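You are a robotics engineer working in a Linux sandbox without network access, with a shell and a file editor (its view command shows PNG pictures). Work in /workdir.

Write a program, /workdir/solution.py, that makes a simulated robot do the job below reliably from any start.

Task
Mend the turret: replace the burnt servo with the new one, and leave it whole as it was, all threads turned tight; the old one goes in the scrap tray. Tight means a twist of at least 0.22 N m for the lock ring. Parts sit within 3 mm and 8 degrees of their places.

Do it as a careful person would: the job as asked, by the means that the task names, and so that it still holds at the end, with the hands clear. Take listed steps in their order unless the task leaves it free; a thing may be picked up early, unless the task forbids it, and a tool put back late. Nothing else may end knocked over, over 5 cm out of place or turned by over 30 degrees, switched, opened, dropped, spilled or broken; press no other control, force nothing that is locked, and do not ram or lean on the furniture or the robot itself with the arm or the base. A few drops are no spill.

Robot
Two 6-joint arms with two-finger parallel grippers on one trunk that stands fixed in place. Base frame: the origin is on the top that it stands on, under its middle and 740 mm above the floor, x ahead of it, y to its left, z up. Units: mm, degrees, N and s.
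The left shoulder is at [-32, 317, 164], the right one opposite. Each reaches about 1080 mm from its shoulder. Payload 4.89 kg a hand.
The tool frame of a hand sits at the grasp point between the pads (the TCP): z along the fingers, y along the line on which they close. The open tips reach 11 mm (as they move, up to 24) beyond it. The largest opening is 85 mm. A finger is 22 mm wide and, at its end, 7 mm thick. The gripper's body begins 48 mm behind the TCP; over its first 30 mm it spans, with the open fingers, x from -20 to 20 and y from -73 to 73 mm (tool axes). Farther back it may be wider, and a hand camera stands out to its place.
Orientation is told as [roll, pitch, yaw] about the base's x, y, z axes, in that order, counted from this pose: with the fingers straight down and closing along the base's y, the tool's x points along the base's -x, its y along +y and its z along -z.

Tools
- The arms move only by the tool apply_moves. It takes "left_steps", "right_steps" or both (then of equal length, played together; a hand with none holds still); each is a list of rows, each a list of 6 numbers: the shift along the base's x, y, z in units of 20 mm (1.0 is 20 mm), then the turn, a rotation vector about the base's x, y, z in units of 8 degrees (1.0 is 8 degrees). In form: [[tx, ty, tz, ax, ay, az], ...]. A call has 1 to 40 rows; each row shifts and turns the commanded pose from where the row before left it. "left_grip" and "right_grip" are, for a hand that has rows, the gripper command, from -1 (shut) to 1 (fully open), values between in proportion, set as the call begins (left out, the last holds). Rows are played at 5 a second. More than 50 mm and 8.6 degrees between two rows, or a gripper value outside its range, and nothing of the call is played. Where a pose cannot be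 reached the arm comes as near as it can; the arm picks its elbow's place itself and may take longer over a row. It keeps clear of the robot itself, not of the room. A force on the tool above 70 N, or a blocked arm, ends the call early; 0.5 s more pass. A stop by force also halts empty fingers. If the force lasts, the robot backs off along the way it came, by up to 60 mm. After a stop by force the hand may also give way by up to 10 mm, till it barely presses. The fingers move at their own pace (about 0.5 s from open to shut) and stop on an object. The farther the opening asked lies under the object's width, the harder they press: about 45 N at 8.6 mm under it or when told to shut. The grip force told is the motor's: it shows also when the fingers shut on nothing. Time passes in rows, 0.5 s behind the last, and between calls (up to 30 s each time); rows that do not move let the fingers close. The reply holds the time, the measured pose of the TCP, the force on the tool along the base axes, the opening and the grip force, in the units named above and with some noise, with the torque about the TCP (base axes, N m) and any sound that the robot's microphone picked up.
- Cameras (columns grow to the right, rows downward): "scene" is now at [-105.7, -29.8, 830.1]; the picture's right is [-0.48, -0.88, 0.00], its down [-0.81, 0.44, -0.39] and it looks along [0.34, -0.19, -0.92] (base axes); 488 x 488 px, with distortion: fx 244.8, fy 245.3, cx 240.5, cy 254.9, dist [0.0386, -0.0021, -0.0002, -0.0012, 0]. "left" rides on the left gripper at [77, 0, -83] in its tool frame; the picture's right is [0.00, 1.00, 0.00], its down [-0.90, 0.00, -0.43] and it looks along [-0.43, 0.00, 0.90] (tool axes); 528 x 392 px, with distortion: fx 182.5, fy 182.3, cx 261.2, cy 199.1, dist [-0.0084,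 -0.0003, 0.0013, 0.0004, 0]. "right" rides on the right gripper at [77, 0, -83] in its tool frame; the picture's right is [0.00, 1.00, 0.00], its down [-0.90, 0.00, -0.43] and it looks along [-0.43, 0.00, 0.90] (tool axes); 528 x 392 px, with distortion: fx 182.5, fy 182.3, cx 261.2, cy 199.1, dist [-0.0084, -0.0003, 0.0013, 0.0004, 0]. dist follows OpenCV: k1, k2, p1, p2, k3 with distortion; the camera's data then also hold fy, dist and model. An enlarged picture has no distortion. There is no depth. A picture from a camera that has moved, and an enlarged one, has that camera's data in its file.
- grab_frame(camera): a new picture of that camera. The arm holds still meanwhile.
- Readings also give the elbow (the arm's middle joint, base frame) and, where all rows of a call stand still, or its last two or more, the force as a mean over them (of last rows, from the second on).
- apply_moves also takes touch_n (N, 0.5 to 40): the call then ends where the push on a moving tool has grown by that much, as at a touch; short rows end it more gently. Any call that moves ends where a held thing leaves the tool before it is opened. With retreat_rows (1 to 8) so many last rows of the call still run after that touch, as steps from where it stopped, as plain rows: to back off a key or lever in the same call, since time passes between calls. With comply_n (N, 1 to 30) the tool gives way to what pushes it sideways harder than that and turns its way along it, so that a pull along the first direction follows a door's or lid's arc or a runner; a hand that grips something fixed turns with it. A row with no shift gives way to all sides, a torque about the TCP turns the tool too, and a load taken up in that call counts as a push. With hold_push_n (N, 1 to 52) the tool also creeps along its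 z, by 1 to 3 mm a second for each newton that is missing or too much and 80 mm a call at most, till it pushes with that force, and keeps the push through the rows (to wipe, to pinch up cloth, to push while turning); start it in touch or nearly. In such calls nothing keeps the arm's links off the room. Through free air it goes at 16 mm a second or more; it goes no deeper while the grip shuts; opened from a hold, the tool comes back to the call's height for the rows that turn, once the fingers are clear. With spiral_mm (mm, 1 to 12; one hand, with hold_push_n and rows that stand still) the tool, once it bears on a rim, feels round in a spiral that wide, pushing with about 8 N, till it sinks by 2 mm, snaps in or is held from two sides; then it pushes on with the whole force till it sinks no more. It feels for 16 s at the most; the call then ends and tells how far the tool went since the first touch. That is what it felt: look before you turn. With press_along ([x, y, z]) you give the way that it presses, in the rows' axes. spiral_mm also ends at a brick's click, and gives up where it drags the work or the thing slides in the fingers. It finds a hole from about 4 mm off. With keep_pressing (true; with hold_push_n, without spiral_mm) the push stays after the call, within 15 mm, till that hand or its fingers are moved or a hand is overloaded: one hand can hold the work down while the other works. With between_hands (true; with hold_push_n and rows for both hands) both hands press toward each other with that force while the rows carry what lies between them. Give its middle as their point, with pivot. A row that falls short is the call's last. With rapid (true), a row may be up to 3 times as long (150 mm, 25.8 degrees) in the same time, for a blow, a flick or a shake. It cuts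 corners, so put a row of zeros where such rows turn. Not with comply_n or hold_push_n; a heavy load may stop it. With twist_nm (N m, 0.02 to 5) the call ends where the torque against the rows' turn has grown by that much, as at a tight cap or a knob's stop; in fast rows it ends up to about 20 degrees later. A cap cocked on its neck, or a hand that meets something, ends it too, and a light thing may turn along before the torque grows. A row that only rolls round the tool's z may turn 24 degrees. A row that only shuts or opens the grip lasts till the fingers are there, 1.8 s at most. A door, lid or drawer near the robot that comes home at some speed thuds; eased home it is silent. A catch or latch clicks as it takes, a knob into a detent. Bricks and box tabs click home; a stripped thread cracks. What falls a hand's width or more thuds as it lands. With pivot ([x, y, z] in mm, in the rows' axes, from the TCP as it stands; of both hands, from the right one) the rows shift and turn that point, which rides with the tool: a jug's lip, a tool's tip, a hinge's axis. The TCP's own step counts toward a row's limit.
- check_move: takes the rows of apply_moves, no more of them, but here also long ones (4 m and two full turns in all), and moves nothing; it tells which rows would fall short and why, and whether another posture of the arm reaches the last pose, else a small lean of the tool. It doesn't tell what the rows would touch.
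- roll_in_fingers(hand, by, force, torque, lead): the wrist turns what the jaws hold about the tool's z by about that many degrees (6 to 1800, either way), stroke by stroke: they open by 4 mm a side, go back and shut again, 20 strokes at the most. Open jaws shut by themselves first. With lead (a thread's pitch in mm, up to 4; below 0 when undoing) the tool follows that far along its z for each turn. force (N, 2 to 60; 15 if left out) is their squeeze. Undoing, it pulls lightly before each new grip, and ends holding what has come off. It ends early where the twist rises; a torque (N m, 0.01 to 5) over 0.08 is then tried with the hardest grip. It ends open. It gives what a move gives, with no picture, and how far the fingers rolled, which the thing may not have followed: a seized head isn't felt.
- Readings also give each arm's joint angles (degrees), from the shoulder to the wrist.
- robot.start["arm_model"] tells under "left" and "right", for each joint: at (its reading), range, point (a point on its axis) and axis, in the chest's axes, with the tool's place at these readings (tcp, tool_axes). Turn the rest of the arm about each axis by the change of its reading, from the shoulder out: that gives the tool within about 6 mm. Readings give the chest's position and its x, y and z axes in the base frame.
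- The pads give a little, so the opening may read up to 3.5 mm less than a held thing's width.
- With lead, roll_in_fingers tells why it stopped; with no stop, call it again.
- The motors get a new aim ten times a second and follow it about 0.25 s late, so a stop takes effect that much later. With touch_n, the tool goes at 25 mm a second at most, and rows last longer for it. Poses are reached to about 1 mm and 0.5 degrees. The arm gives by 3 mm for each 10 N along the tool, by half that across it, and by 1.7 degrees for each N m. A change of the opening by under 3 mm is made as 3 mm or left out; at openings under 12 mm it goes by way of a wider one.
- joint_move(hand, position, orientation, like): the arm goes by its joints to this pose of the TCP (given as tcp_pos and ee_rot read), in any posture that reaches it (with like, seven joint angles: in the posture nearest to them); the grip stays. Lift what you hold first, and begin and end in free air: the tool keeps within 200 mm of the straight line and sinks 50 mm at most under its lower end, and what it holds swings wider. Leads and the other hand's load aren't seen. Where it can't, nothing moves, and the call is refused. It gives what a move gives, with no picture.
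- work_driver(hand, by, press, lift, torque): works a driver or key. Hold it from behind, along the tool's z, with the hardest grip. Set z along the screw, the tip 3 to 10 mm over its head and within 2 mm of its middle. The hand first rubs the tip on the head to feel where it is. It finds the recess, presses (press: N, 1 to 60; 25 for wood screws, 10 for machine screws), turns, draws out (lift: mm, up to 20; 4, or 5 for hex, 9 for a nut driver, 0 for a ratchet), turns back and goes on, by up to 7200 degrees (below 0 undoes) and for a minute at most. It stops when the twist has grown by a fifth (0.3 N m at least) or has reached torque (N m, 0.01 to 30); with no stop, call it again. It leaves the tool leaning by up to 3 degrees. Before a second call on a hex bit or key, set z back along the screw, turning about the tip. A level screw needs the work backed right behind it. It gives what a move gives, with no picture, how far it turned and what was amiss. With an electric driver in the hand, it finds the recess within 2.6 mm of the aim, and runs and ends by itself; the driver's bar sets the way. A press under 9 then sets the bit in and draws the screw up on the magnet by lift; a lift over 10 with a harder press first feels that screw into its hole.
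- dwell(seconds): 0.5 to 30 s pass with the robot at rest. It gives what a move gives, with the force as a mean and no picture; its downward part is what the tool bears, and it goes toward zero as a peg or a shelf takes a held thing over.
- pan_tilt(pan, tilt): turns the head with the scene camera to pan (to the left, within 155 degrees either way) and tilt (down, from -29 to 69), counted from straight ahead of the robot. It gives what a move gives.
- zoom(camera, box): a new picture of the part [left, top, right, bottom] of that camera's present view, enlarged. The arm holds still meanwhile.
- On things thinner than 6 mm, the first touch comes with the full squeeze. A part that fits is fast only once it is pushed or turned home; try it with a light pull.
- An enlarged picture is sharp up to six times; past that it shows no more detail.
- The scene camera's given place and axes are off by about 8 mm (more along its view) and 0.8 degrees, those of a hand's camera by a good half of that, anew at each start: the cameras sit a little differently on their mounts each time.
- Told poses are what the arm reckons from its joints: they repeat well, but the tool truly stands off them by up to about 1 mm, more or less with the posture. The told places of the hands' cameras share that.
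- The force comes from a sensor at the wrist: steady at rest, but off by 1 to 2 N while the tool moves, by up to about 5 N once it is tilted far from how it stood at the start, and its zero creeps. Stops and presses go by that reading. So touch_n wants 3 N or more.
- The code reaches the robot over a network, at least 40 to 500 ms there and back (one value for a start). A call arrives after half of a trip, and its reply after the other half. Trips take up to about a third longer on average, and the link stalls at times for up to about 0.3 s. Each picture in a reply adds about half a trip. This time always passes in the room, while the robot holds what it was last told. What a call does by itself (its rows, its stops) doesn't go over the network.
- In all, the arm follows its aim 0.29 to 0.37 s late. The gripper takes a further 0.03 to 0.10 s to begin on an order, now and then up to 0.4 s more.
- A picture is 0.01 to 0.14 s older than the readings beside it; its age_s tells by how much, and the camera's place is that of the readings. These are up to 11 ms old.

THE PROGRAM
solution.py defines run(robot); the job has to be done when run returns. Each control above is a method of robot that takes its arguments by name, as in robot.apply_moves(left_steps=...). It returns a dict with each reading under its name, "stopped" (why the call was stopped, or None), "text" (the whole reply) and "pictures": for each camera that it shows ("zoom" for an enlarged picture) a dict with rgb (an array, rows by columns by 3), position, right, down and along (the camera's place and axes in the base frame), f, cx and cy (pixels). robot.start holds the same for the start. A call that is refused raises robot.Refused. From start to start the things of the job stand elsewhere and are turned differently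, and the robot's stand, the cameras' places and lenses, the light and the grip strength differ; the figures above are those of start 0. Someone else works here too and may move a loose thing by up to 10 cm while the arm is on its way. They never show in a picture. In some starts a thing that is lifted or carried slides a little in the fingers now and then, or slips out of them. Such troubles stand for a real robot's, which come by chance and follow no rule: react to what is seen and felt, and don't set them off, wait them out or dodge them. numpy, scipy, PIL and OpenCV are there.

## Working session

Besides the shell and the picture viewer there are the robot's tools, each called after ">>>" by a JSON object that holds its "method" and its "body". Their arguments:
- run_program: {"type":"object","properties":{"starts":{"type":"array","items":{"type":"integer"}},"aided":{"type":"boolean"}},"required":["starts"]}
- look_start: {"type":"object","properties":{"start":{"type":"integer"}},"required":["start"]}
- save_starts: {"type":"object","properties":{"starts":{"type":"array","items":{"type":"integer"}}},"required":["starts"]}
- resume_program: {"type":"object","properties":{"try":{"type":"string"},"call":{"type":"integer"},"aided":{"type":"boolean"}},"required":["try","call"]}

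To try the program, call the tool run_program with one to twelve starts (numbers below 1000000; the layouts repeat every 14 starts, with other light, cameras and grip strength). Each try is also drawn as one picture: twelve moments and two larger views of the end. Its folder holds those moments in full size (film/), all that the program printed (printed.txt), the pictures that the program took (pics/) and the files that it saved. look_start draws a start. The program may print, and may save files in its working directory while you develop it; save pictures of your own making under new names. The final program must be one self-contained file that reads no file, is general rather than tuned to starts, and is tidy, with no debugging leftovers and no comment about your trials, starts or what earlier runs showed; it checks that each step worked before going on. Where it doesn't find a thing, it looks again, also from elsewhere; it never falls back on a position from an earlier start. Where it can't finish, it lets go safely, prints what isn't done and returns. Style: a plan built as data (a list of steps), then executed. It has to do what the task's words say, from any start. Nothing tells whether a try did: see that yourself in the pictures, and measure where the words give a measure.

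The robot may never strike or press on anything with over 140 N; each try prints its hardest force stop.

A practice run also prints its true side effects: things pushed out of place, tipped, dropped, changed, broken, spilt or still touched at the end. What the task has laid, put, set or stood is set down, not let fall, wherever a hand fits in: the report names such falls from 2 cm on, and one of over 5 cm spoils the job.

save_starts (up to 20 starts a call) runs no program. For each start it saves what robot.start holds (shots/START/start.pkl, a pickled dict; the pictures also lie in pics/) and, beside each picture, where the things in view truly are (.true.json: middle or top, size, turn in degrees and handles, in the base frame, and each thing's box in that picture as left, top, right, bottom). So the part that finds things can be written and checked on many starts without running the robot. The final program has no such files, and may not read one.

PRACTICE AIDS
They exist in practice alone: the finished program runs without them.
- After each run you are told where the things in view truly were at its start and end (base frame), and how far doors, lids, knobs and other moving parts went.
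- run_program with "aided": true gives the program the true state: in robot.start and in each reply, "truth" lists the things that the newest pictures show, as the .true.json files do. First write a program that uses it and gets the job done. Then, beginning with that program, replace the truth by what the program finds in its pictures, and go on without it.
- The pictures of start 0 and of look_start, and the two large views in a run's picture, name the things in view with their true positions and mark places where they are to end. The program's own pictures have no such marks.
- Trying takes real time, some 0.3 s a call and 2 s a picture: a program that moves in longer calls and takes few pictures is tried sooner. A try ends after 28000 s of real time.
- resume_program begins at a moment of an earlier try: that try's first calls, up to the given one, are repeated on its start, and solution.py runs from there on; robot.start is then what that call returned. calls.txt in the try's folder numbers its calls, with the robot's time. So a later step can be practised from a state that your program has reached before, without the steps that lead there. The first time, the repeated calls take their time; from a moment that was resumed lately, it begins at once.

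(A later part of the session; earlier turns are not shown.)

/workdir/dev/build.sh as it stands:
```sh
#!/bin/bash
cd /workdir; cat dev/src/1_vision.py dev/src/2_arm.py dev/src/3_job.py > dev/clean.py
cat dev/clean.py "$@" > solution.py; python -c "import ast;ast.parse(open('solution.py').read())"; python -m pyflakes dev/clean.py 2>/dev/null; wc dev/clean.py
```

```bash
cd /workdir && sed -n 1,400p dev/src/3_job.py
```

```text
# ---------------------------------------------------------------- finding things

HOVER = 125.0  # TCP height at which empty fingers pass over everything on the table
LOOKOUTS = [((70, 40, 310), 0), ((80, -40, 310), 0), ((20, 120, 310), -90), ((140, 150, 310), 0), ((60, 0, 310), 70)]


def is_upright(pose):
    return angle_between(pose[:3, 2], Z) < 6


def is_level(pose):
    return abs(pose[2, :3]).max() > 0.995


def agree(part, first, second, distance, degrees):
    axes = [2] if part in (RING, TRAY) else [0, 2]
    return (norm(part.centre(first) - part.centre(second)) < distance
            and all(angle_between(first[:3, axis], second[:3, axis]) < degrees for axis in axes))


class Scout:
    """Looks with the hand camera, and keeps track of where things are."""

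    def __init__(self, robot):
        self.robot, self.arm, self.idle_arm = robot, Arm(robot, "left"), Arm(robot, "right")
        picture, gaze = robot.start["pictures"]["left"], robot.start["pictures"]["scene"]
        camera = frame(picture["position"], np.column_stack([picture[key] for key in ("right", "down", "along")]))
        self.mounting = inv(self.arm.pose) @ camera
        self.mounting[:3, :3] = Rotation.from_matrix(self.mounting[:3, :3]).as_matrix()
        self.lens = View(picture, self.mounting, self.arm.pose, self.arm.opening)
        eye, along = np.array(gaze["position"]), np.array(gaze["along"])
        self.middle = eye - along * eye[2] / along[2]  # where the head looks; later the turret's foot
        self.where = {}  # the poses of the things that lie still, as last seen
        self.last_place = {}  # where a search for a thing begins
        self.seats = {}  # the poses in which the parts belong on the turret

    def view_of(self, reply, name):
        return View(reply["pictures"][name], self.mounting, self.arm.pose, self.arm.opening)

    def wide_view(self):
        return self.view_of(self.robot.grab_frame(camera=self.arm.side), self.arm.side)

    def close_view(self, place, size):
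        point = apply(inv(self.arm.pose @ self.mounting), place)
        whole = np.array(self.lens.clear.shape[::-1])
        box = whole * min(1, self.lens.focal[1] * (size + 44) / max(point[2], 1) / whole[1])
        corner = np.clip(self.lens.project(point) - box / 2, 0, whole - box)
        box = [int(value) for value in (*corner, *(corner + box))]
        return self.view_of(self.robot.zoom(camera=self.arm.side, box=box), "zoom")

    def lookouts(self, around):
        """Takes the hand to one high lookout after the other, and yields the view from each."""
        for offset, yaw in LOOKOUTS:
            tool = tool_pose(around + offset, yaw)
            if self.arm.reaches(tool):
                self.arm.rise_to(200)
                self.arm.move(tool, within=8)
                yield self.wide_view()

    def sight(self, part, place, levels, doubt=0):
        """Looks closely at a place where the part may lie on one of the levels. Returns the view and a pose or None."""
        view, reach = self.close_view(place, part.size + 2 * doubt), 80 + doubt
        guesses = [pose for level in levels for pose in part.rests(place, level)]
        fit = recognise(view, part, guesses, ON_A_LEVEL, reach)
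        if fit.quality < GOOD_FIT + 0.1:
            askew = recognise(view, part, guesses, ANYHOW, reach)
            if askew.quality > fit.quality + 0.12 and -6 < part.bottom(askew.pose) < 75:
                fit = askew
        twins = [other.centre(pose) for other, pose in self.where.items() if {other, part} == {HEAD, BURNT}]
        if fit.quality < GOOD_FIT or any(norm(part.centre(fit.pose) - twin) < 20 for twin in twins):
            return view, None
        return view, fit.pose

    def leads(self, view, part, level):
        """Places within reach where the view has a patch of the part's colour, the clearest first."""
        return [place for place in patches(view, part, self.middle, level) if 250 < norm(place - self.arm.base) < 1020]

    def confirm(self, part, views, places_in, levels_at):
        """Follows up places in one view after the other, till two views from apart show the part at the same one."""
        sightings = []
        for wide in views:
            for place in places_in(wide):
                view, pose = self.sight(part, place, levels_at(place), 25)
                if pose is not None:
                    eye, centre = view.pose[:3, 3], part.centre(pose)
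                    if any(norm(centre - seen) < 15 and norm(eye - origin) > 50 for origin, seen in sightings):
                        return pose
                    sightings.append((eye, centre))
                    break
        return None

    def off_axis(self, place):
        return norm((place - self.middle)[:2])

    def note(self, part, pose):
        if is_upright(pose):
            pose = frame(pose[:3, 3], turn(Z, heading(pose[:3, 0])))
        self.where[part], self.last_place[part] = pose, part.centre(pose)

    def locate(self, part):
        """The part's pose as last seen; if there is none, it is searched for from here and from the lookouts."""
        def places_in(view):
            near = self.last_place.get(part, self.middle)
            return sorted(self.leads(view, part, 15.0), key=lambda place: norm(place - near))[:5]

        def levels_at(place):
            on_turret = part is not TRAY and self.off_axis(place) < 75
            return [MAT_LEVEL / 2] + ([PLATE_TOP, SEAT_LEVEL[part], BOSS_TOP] if on_turret else [])

        if part not in self.where:
            pose = self.confirm(part, itertools.chain([self.wide_view()], self.lookouts(self.middle)), places_in, levels_at)
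            if pose is None:
                raise Setback(f"the {part.name} is nowhere to be seen")
            self.note(part, pose)
        return self.where[part]

    def still_there(self, part):
        """Looks at the part where it is thought to be. Returns the view, or None if the part lies otherwise."""
        expected = self.where.pop(part)
        view, pose = self.sight(part, part.centre(expected), [part.bottom(expected)])
        if pose is None:
            return None
        self.note(part, pose)
        return view if agree(part, expected, pose, 10, 12) else None

    def on_its_seat(self, part):
        return part in self.where and agree(part, self.seats[part], self.where[part], 2.5, 6)

    def inspect_seat(self, part):
        """Looks from two places how the part sits on the turret."""
        seat, yaw, views = self.seats[part], tool_angles(self.arm.pose)[0], []
        for ahead in (-10, 50):
            self.arm.travel(tool_pose([*(seat[:3, 3] + ahead * toward(yaw))[:2], HOVER], yaw))
            views.append(self.close_view(part.centre(seat), part.size))
        fit = max((refine(views, part, frame(rise * Z) @ seat, (1, 1, 20, 1, 1, 2)) for rise in (0, 6, 12)),
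                  key=lambda fit: fit.quality)
        self.where.pop(part, None)
        if fit.quality >= GOOD_FIT - 0.1:
            self.note(part, fit.pose)
        if not self.on_its_seat(part):
            raise Setback(f"the {part.name} does not sit in its place")

    def obstacles(self, leave_out=None):
        """The corners of each convex piece of what stands on the table."""
        return [apply(pose, solid.points) for part, pose in self.where.items() if part is not leave_out
                for solid in part.solids]

    def room_at(self, points, leave_out=None):
        """How far each point is from everything that stands on the table."""
        return np.min([np.maximum(gap_to(corners, points), points[..., 2] - corners[:, 2].max())
                       for corners in self.obstacles(leave_out)], axis=0)


# ---------------------------------------------------------------- taking and putting

Grasp = namedtuple("Grasp", "yaw tilt then_tilt", defaults=(None,))
ANY_YAW = (0, -45, 45, -90, 90, -135, 180)


def width_across(part, pose, yaw):
    return np.ptp(apply(pose, part.points) @ toward(yaw + 90))


def centre_height(part, pose):
    return part.centre(pose)[2] - part.bottom(pose)


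def grasp_pose(part, pose, grasp):
    """The tool pose with the pads on the part and the tips clear of what it lies on, also once it is turned over."""
    centre = apply(pose, part.neck if is_upright(pose) and grasp.tilt == 0 else part.middle)
    ends = [(grasp.tilt, centre[2] - part.bottom(pose))]
    if grasp.then_tilt is not None:
        turned = frame(rotation=turn(toward(grasp.yaw + 90), grasp.then_tilt - grasp.tilt)) @ pose
        ends.append((grasp.then_tilt, centre_height(part, turned)))
    depth = min(8, *((height - 2.5 - 11 * abs(toward(tilt)[1])) / toward(tilt)[0] for tilt, height in ends))
    return tool_pose(centre, grasp.yaw, grasp.tilt) @ frame((depth - fingertip(width_across(part, pose, grasp.yaw))) * Z)


def ways_to_grasp(part, pose):
    if part is RING:
        yaws = range(0, 180, 30) if abs(pose[2, 2]) > 0.995 else [heading(pose[:3, 2])]
    elif abs(pose[2, 1]) < 0.15:
        yaws = [heading(pose[:3, 1]) + 90]
    else:
        slopes = abs(pose[2, :3])
        yaws = [heading(axis) + 90 for axis in pose[:3, :3].T[slopes <= max(0.15, slopes.min())]]
    return [Grasp(yaw + half, tilt) for yaw in yaws for half in (0, 180) for tilt in (0, -12, 12, -22, 22, -30, 32, 42)]


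def tumbling_grasp(part, pose, yaw):
    """The grasp, as near to that yaw as may be, whose change of tilt brings the part nearer to upright."""
    if pose[2, 2] > -0.9:
        axes = [heading(np.cross(pose[:3, 2], Z))]
    else:
        axes = [(yaw + 90 if part is RING else heading(pose[:3, 1])) + half for half in (0, 180)]
    angle, grasps = min(90, angle_between(pose[:3, 2], Z)), []
    for axis in axes:
        rises = centre_height(part, frame(rotation=turn(toward(axis), angle)) @ pose) > centre_height(part, pose)
        grasps.append(Grasp(axis - 90, -angle / 3, angle * 2 / 3) if rises else Grasp(axis + 90, angle * 2 / 3, -angle / 3))
    return min(grasps, key=lambda grasp: abs(wrap(grasp.yaw - yaw)))


class Handler(Scout):
    """Picks parts up and sets them down."""

    def __init__(self, robot):
        super().__init__(robot)
        self.held = self.in_hand = self.held_tilt = None
        self.blocked = []  # tool poses that the hand could not get down to
        self.ground = None  # the last map of the open ground

    def places(self):
        """A grid on the table, the plain ground round each of its points, and its merit as a place for a part."""
        fresh = (open_ground(view, self.middle) for view in self.lookouts(self.middle))
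        for self.ground in itertools.chain([self.ground] if self.held and self.ground else [], fresh):
            grid, plain = self.ground
            room = np.min([plain, self.room_at(grid)]
                          + [norm((grid - tool[:3, 3])[..., :2], axis=2) - 40 for tool in self.blocked], axis=0)
            away, reach, from_idle_arm = (norm(grid - point, axis=2)
                                          for point in (self.middle, self.arm.base, self.idle_arm.base))
            handy = (room > 40) & (away < 320) & (reach < 850) & (from_idle_arm > 270)
            if handy.any():
                return grid, plain, np.where(handy, np.minimum(room, 60) - 0.12 * away, -np.inf)
        raise Setback("there is no free place on the table")

    def free_spot(self):
        grid, _, merit = self.places()
        return grid.reshape(-1, 3)[merit.argmax()]

    def free_lane(self, part):
        """A free spot and a yaw, along which there is room for the hand to lean far to either side."""
        grid, plain, merit = self.places()
        beside_part = norm(grid - self.last_place[part], axis=2) < part.size / 1.5
        rough = ((plain == 0) & ~beside_part) + 4.0 * (self.room_at(grid + 40 * Z, part) < 5)
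        options = []
        for yaw in heading(self.middle - self.arm.base) + np.arange(-24, 25, 6):
            lane = np.zeros((141, 141))
            cv2.line(lane, *(tuple(70 + (far * toward(yaw)[1::-1] / CELL).astype(int)) for far in (-80, 200)), 1, 32)
            score = merit - 300 * cv2.filter2D(rough, -1, lane / lane.sum())
            options.append((score.max(), yaw, grid.reshape(-1, 3)[score.argmax()]))
        for _, yaw, spot in sorted(options, reverse=True):
            if self.arm.reaches(*(tool_pose(spot + 30 * Z, yaw, tilt) for tilt in (0, -30, 60))):
                return spot, yaw
        raise Setback(f"there is no room to stand the {part.name} up")

    def choose_grasp(self, part, then=lambda grasp: 0):
        """The grasp within reach that has most room and least tilt. then tells what a grasp costs later on."""
        pose = self.where[part]

        def cost(grasp):
            tool, width = grasp_pose(part, pose, grasp), width_across(part, pose, grasp.yaw)
            points = np.vstack([solid.points for solid in gripper_solids(width + 14)] + [CAMERA_BODY])
            cramped = max(0, 6 - self.room_at(apply(tool, points), part).min())
            far_out = max(0, self.off_axis((tool @ self.mounting)[:3, 3]) - 170)
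            tried = sum(agree(HEAD, tool, other, 15, 20) for other in self.blocked)
            return 3 * cramped + far_out / 4 + abs(grasp.tilt) + 60 * tried + abs(self.arm.wrist_at(tool)) / 60 + then(grasp)

        for grasp in sorted(ways_to_grasp(part, pose), key=cost):
            tool = grasp_pose(part, pose, grasp)
            if self.arm.reaches(at_height(tool, HOVER), tool):
                return grasp
        raise Setback(f"the {part.name} is out of reach")

    def strain(self, place, yaw):
        """The cost of a yaw that the wrist cannot take at a place."""
        return 100 * (abs(self.arm.wrist_at(tool_pose(place, yaw))) > WRIST_LIMIT - 2)

    def pick(self, part, grasp, look=True):
        """Takes the part, after looking at it from above and once more with the fingers beside it."""
        pose = self.where[part]
        opening = width_across(part, pose, grasp.yaw) + 16
        hover = at_height(grasp_pose(part, pose, grasp), max(HOVER, part.centre(pose)[2] + 65))
        if look:
            ahead = frame(45 * toward(grasp.yaw)) @ hover
            self.arm.travel(ahead if grasp.tilt <= 0 and self.arm.reaches(ahead) else hover, opening=opening)
            from_above = self.still_there(part)
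            if from_above is None:
                raise Setback(f"the {part.name} lies otherwise than it did")
            grasp = grasp._replace(yaw=grasp.yaw + self.turned_since(part, pose, grasp))
            pose = self.where[part]
        tool = grasp_pose(part, pose, grasp)
        self.arm.travel(at_height(tool, hover[2, 3]), opening=opening)
        self.lower_fingers(part, tool)
        del self.where[part]
        if look:
            beside = self.close_view(part.centre(pose), part.size)
            pose = refine([from_above, beside], part, pose, UPRIGHT if is_level(pose) else ANYHOW).pose
            if refine([beside], part, pose, (0.3,) * 6).quality < GOOD_FIT - 0.15:
                raise Setback(f"the {part.name} is no longer between the fingers")
            tool = grasp_pose(part, pose, grasp)
            if norm(tool[:3, 3] - self.arm.pose[:3, 3]) > 1.5:
                self.arm.move(tool, 3)
        self.arm.close_on(width_across(part, pose, grasp.yaw))
        self.hold(part, self.as_gripped(part, pose), grasp.tilt)

    def turned_since(self, part, before, grasp):
        """How far the part's sides that the grasp closes on have turned since it had that pose."""
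        if part is RING and abs(before[2, 2]) > 0.9:
            return 0.0
        now = self.where[part]
        if part is RING:
            return wrap(heading(now[:3, 2]) - heading(before[:3, 2]))
        return wrap(heading(now[:3, :3] @ before[:3, :3].T @ toward(grasp.yaw + 90)) - grasp.yaw - 90)

    def lower_fingers(self, part, tool):
        """Brings the open fingers down beside the part, feeling for anything in their way."""
        top = apply(self.where[part], part.points)[:, 2].max()
        self.arm.move(at_height(tool, min(self.arm.pose[2, 3], max(top + 32, tool[2, 3]))), 20, within=1)
        if self.arm.feel(tool[2, 3] - self.arm.pose[2, 3], 7, pace=4) and self.arm.pose[2, 3] > tool[2, 3] + 3:
            self.blocked.append(tool)
            del self.where[part]
            raise Setback(f"something is in the fingers' way beside the {part.name}")
        self.arm.play([STILL])

    def as_gripped(self, part, pose):
        """The part's pose in the tool frame, once the fingers have centred it and laid it flat on the pads."""
        relative = inv(self.arm.pose) @ pose
        if part is not RING:
            axis = max(relative[:3, :3].T, key=lambda axis: abs(axis[1]))
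            flat = Rotation.align_vectors([Y], [axis * np.sign(axis[1])])[0].as_rotvec(degrees=True)
            relative = nudge(relative, np.array([0, 0, 0, *flat]), part.middle)
        across = apply(relative, part.points)[:, 1]
        return frame(-(across.max() + across.min()) / 2 * Y) @ relative

    def hold(self, part, in_hand, tilt=0):
        self.held, self.in_hand, self.held_tilt = part, in_hand, tilt

    def look_in_hand(self):
        """Measures how far the upright part has slid in the fingers."""
        part, pose = self.held, self.arm.pose @ self.in_hand
        view = self.close_view(part.centre(pose), part.size)
        fit = max((refine([view], part, frame(-slide * Z) @ pose, (0.5, 0.5, 8, 1, 1, 0.3)) for slide in (0, 4, 8)),
                  key=lambda fit: fit.quality)
        if fit.quality < GOOD_FIT - 0.1 or not is_upright(fit.pose):
            raise Setback(f"the {part.name} has shifted in the fingers")
        self.in_hand = inv(view.tool) @ frame(part.centre(fit.pose) - part.centre(pose)) @ pose

    def resting_pose(self, spot, level, yaws, tilt):
        """A tool pose within reach at which the held part rests over a spot, on that level."""
        for yaw in yaws:
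            tool = tool_pose(np.zeros(3), yaw, tilt)
            pose = tool @ self.in_hand
            tool = frame([*(spot - self.held.centre(pose))[:2], level - self.held.bottom(pose)]) @ tool
            if self.arm.reaches(at_height(tool, tool[2, 3] + 60), tool):
                return tool
        raise Setback(f"the place for the {self.held.name} is out of reach")

    def carry_over(self, tool):
        """Lifts the held part clear of all that is near its way, and carries it to above a tool pose."""
        part, ends = self.held, [self.arm.pose, tool]
        way = np.linspace(*(part.centre(end @ self.in_hand)[:2] for end in ends), 12)
        level = 16 + max([PLATE_TOP] + [corners[:, 2].max() for corners in self.obstacles()
                                        if gap_to(corners, way).min() < 100])
        height = level + max(end[2, 3] - part.bottom(end @ self.in_hand) for end in ends)
        self.arm.rise_to(height, 10)
        self.arm.move(at_height(tool, height), 20)

    def set_down(self, tool):
        """Lowers the held part till it stands, lets go, and looks how it lies."""
        part, pose = self.held, tool @ self.in_hand
        if self.arm.feel(tool[2, 3] + 16 - self.arm.pose[2, 3], 6, pace=5):
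            self.blocked.append(tool)
            raise Setback(f"something lies where the {part.name} was to go")
        if not self.arm.feel(tool[2, 3] - 8 - self.arm.pose[2, 3], 4):
            raise Setback(f"the {part.name} found nothing to stand on")
        self.let_go()
        self.arm.rise_to(HOVER)
        self.note(part, pose)
        self.still_there(part)
        self.locate(part)

    def put_on(self, spot, yaws=ANY_YAW, tilt=None):
        tool = self.resting_pose(spot, MAT_LEVEL / 2, yaws, self.held_tilt if tilt is None else tilt)
        self.carry_over(tool)
        self.set_down(tool)

    def let_go(self):
        self.last_place[self.held] = self.held.centre(self.arm.pose @ self.in_hand)
        self.held = None
        self.arm.open_to(self.arm.opening + 14)

    def stand_up(self, part):
        """Turns a part that has fallen over upright again, by up to a quarter turn at a time."""
        spot, yaw = self.free_lane(part)
        for _ in range(6):
            pose = self.locate(part)
            if is_upright(pose):
                return
            tumble = tumbling_grasp(part, pose, yaw)
            if abs(wrap(yaw - tumble.yaw)) < 15 and norm((part.centre(pose) - spot)[:2]) < 20:
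                self.pick(part, tumble)
                self.put_on(spot, [yaw], tumble.then_tilt)
            else:
                grasp = self.choose_grasp(part, lambda grasp: self.strain(spot, grasp.yaw + yaw - tumble.yaw))
                self.pick(part, grasp)
                self.put_on(spot, [grasp.yaw + yaw - tumble.yaw, *ANY_YAW])
        raise Setback(f"the {part.name} will not stand up")
```

```bash
cd /workdir && sed -n 401,900p dev/src/3_job.py
```

```text
    def pick_for_seat(self, part):
        """Takes the part upright and straight from above; where it lies badly for that, it is moved first."""
        seat = self.seats[part]
        if not is_upright(self.locate(part)):
            self.stand_up(part)

        def cost_at_seat(grasp):
            if part is RING:
                return 0
            yaw = grasp.yaw + heading(seat[:3, 0]) - heading(self.where[part][:3, 0])
            return self.strain(self.middle, yaw) + 8 * (toward(yaw) @ seat[:3, :3] @ part.front > 0)

        for _ in range(3):
            grasp = self.choose_grasp(part, cost_at_seat)
            if grasp.tilt == 0:
                return self.pick(part, grasp)
            spot = self.free_spot()
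            self.pick(part, grasp)
            self.put_on(spot)
        raise Setback(f"the {part.name} cannot be taken from above")

    def recover(self):
        """Sets down whatever is in the fingers, opens them and lifts the hand clear."""
        if self.held and self.arm.held_width:
            with contextlib.suppress(Setback, self.robot.Refused):
                self.put_on(self.free_spot())
        if self.held:
            self.arm.held_width = None
            if self.arm.opening > 4:
                self.arm.feel(-self.arm.pose[2, 3], 4, pace=3)
            self.let_go()
        elif self.arm.is_shut:
            self.arm.open_to(self.arm.opening + 14)
        self.arm.rise_to(HOVER)


# ---------------------------------------------------------------- the job

STROKE_WRIST, RING_OPENING = 140.0, 72.0
SNUG, TIGHT_ENOUGH, TIGHT = 0.15, 0.32, 0.45  # N m


class Job(Handler):
    """The steps. Each begins from whatever state it finds, so that it can be tried again."""

    def clear_idle_arm(self):
        self.idle_arm.swing_back()

    def spot_head(self):
        """Looks from above at whatever has the ring's colour, till the head is seen standing over it."""
        for view in self.lookouts(self.middle):
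            for lead in self.leads(view, RING, BOSS_TOP)[:2]:
                views = itertools.islice(self.lookouts(lead * [1, 1, 0]), 3)
                head = self.confirm(HEAD, views, lambda _: [lead + 25 * Z], lambda _: [SEAT_LEVEL[HEAD]])
                if head is not None and is_upright(head):
                    return frame([*head[:2, 3], SEAT_LEVEL[HEAD]], turn(Z, heading(head[:3, 0])))
        raise Setback("the turret is nowhere to be seen")

    def find_turret(self):
        """Measures the turret from all round, and notes how its parts sit on it."""
        head, views = self.spot_head(), []
        self.arm.move(tool_pose(head[:3, 3] + 150 * Z, 0), within=8)
        for yaw, ahead, height in ((90, 40, 92), (-90, 40, 92), (0, 40, 92), (0, 0, 79)):
            self.arm.move(tool_pose(head[:3, 3] + ahead * toward(yaw) + height * Z, yaw))
            views.append(self.close_view(head[:3, 3], 80))
        self.mounting, head, ring = calibrate(views, self.mounting, head)
        self.middle = ring[:3, 3] * [1, 1, 0]
        shaft = max((head[:3, :3] @ way for way in (X, Y, -X, -Y)), key=lambda way: way @ (head - ring)[:3, 3])
        mount = frame(self.middle, turn(Z, heading(shaft)))
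        self.seats = {HEAD: head, RING: ring, NEW: frame(SEAT_LEVEL[NEW] * Z) @ mount}
        for part, pose in ((MOUNT, mount), (HEAD, head), (RING, ring), (BURNT, self.seats[NEW])):
            self.note(part, pose)

    def in_tray(self, part):
        pose = self.locate(part)
        x, y, _ = apply(inv(self.locate(TRAY)), part.centre(pose))
        return abs(x) < 48 and abs(y) < 33 and part.bottom(pose) < TRAY_FLOOR + 6

    def on_thread(self):
        pose = self.locate(RING)
        return (is_upright(pose) and self.off_axis(pose[:3, 3]) < 3
                and SEAT_LEVEL[RING] - 3 < pose[2, 3] < SEAT_LEVEL[RING] + THREAD_LENGTH + 3)

    def take_off(self, part):
        """Takes the part off the turret and sets it down on a free spot."""
        if self.off_axis(part.centre(self.locate(part))) > 100 and not self.in_tray(part):
            return
        spot = self.free_spot()
        if part is RING and self.on_thread():
            self.unscrew()
        else:
            self.pick(part, self.choose_grasp(part))
        self.put_on(spot)

    def grip_ring(self, level, wrist):
        """Winds the open hand to a wrist angle over the ring, which stands at that level, and grips it."""
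        self.note(RING, frame(self.middle + level * Z))
        pose = self.where[RING]
        if self.off_axis(self.arm.pose[:3, 3]) > 3 or self.arm.pose[2, 3] > BOSS_TOP + 30:
            tool = grasp_pose(RING, pose, Grasp(self.arm.yaw_for(self.middle, wrist), 0))
            self.arm.travel(at_height(tool, HOVER), opening=RING_OPENING)
            self.lower_fingers(RING, tool)
        else:
            self.arm.open_to(RING_OPENING)
            self.arm.spin(wrist - self.arm.wrist)
        self.arm.move(grasp_pose(RING, pose, Grasp(tool_angles(self.arm.pose)[0], 0)), 3, within=1)
        self.arm.tare()
        del self.where[RING]
        self.arm.close_on(width_across(RING, pose, 0))
        return self.as_gripped(RING, pose)

    def unscrew(self):
        """Turns the ring back, with a light pull, till the pull meets nothing. Ends holding it."""
        level = max(self.where[RING][2, 3], SEAT_LEVEL[RING])
        for _ in range(7):
            in_hand = self.grip_ring(level, -STROKE_WRIST)
            self.arm.spin(0, rise=2)
            rise = THREAD_PITCH * 2 * STROKE_WRIST / 360
            if self.arm.spin(2 * STROKE_WRIST, rise):
                raise Setback("the lock ring will not turn")
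            if self.arm.pull < 2.5:
                self.arm.spin(0, rise=2.5)
                if self.arm.pull < 2.5:
                    return self.hold(RING, in_hand)
            level = min(level + rise, SEAT_LEVEL[RING] + THREAD_LENGTH)
        raise Setback("the lock ring does not come off")

    def scrap(self, part):
        """Sets the part down in the middle of the tray."""
        if self.in_tray(part):
            return
        seated = agree(part, self.seats[NEW], self.where[part], 6, 10)
        if seated:
            self.note(part, self.seats[NEW])
        self.pick(part, self.choose_grasp(part), look=not seated)
        for _ in range(4):
            tray = self.locate(TRAY)
            yaws = [heading(tray[:3, 0]) + side for side in (90, -90)]
            yaws.sort(key=lambda yaw: abs(wrap(yaw - tool_angles(self.arm.pose)[0])))
            tool = self.resting_pose(tray[:3, 3], TRAY_FLOOR, yaws, self.held_tilt)
            self.carry_over(tool)
            if self.still_there(TRAY):
                self.set_down(tool)
                break
        if self.held or not self.in_tray(part):
            raise Setback(f"the {part.name} is not in the tray")

    def insert(self, part, level, yaws):
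        """Lowers the held part over its seat till it is down on that level, feeling for the way in if it catches."""
        spot = part.centre(self.seats[part])
        self.carry_over(self.resting_pose(spot, level, yaws, 0))
        height = self.arm.pose[2, 3]
        for _ in range(3):
            self.look_in_hand()
            tool = self.resting_pose(spot, level, yaws, 0)
            self.arm.move(at_height(tool, height), 3, within=0.5)
            self.arm.feel(tool[2, 3] - 6 - height, 6)
            if self.arm.pose[2, 3] > tool[2, 3] + 2.5:
                self.arm.feel_round()
            if self.arm.pose[2, 3] <= tool[2, 3] + 2.5:
                return
            self.arm.rise_to(height, 5)
        raise Setback(f"the {part.name} does not go into its place")

    def fit(self, part):
        """Puts the part on its seat, the way round that it was."""
        self.locate(part)
        if not self.on_its_seat(part):
            self.pick_for_seat(part)
            self.insert(part, SEAT_LEVEL[part], [tool_angles(self.seats[part] @ inv(self.in_hand))[0]])
            self.let_go()
        self.inspect_seat(part)

    def screw_on(self, part):
        """Puts the ring on its thread, runs it down and tightens it."""
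        if self.on_thread():
            level = self.where[part][2, 3]
            self.grip_ring(level, STROKE_WRIST)
        else:
            level = SEAT_LEVEL[part] + THREAD_LENGTH
            self.pick_for_seat(part)
            self.insert(part, level, [self.arm.yaw_for(self.middle, STROKE_WRIST)])
            self.last_place[part], self.held = self.middle, None
        for _ in range(7):
            self.arm.spin(0, rise=-1.5)
            wrist = self.arm.wrist
            snug = self.arm.spin(-2 * STROKE_WRIST, -THREAD_PITCH * 2 * STROKE_WRIST / 360, twist_nm=SNUG)
            level = max(level - THREAD_PITCH * (wrist - self.arm.wrist) / 360, SEAT_LEVEL[part])
            if snug:
                break
            self.grip_ring(level, STROKE_WRIST)
        else:
            raise Setback("the lock ring turns without taking hold")
        if level > SEAT_LEVEL[part] + THREAD_PITCH:
            self.note(part, frame(self.middle + level * Z))
            self.unscrew()
            raise Setback("the lock ring binds before it is down")
        self.tighten()
        self.arm.open_to(RING_OPENING)
        self.inspect_seat(part)

    def tighten(self):
        """Turns the snug ring on in small steps, till the twist that it bears at rest is well over what is asked."""
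        self.grip_ring(SEAT_LEVEL[RING], 0)
        twists = []
        while len(twists) < 45:
            self.arm.spin(-2)
            twists.append(self.arm.twist)
            if twists[-1] >= TIGHT or sum(twist >= TIGHT_ENOUGH for twist in twists) >= 10:
                return
        raise Setback("the lock ring does not get tight")

    def check_tray(self, part):
        """Looks once more that the part lies in the tray, and puts it back there if it does not."""
        self.arm.rise_to(200)
        self.arm.move(tool_pose(self.locate(TRAY)[:3, 3] + 40 * X + 200 * Z, 0), within=8)
        for thing in (TRAY, part):
            self.locate(thing)
            self.still_there(thing)
        self.scrap(part)

    def withdraw(self):
        self.arm.rise_to(260)


Step = namedtuple("Step", "purpose action parts", defaults=((),))
PLAN = [
    Step("swing the idle arm out of the way", Job.clear_idle_arm),
    Step("find the turret", Job.find_turret),
    Step("find the new servo", Job.locate, (NEW,)),
    Step("find the scrap tray", Job.locate, (TRAY,)),
    Step("take the head off", Job.take_off, (HEAD,)),
    Step("unscrew the lock ring", Job.take_off, (RING,)),
    Step("put the burnt servo in the scrap tray", Job.scrap, (BURNT,)),
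    Step("put the new servo in", Job.fit, (NEW,)),
    Step("screw the lock ring on tight", Job.screw_on, (RING,)),
    Step("put the head back on", Job.fit, (HEAD,)),
    Step("see that the burnt servo still lies in the tray", Job.check_tray, (BURNT,)),
    Step("draw the hand back", Job.withdraw),
]
ATTEMPTS = 8


def carry_out(job, step):
    for _ in range(ATTEMPTS):
        try:
            step.action(job, *step.parts)
            return True
        except (Setback, job.robot.Refused) as trouble:
            print(f"{step.purpose}: {trouble}")
            with contextlib.suppress(Setback, job.robot.Refused):
                job.recover()
    return False


def run(robot):
    job = Job(robot)
    for done, step in enumerate(PLAN):
        if not carry_out(job, step):
            print("Not done: " + "; ".join(step.purpose for step in PLAN[done:]) + ".")
            return
    print("The turret is mended.")
```

```bash
cd /workdir && dev/build.sh dev/debug.py
```

```text
 1248  7062 59959 dev/clean.py
```

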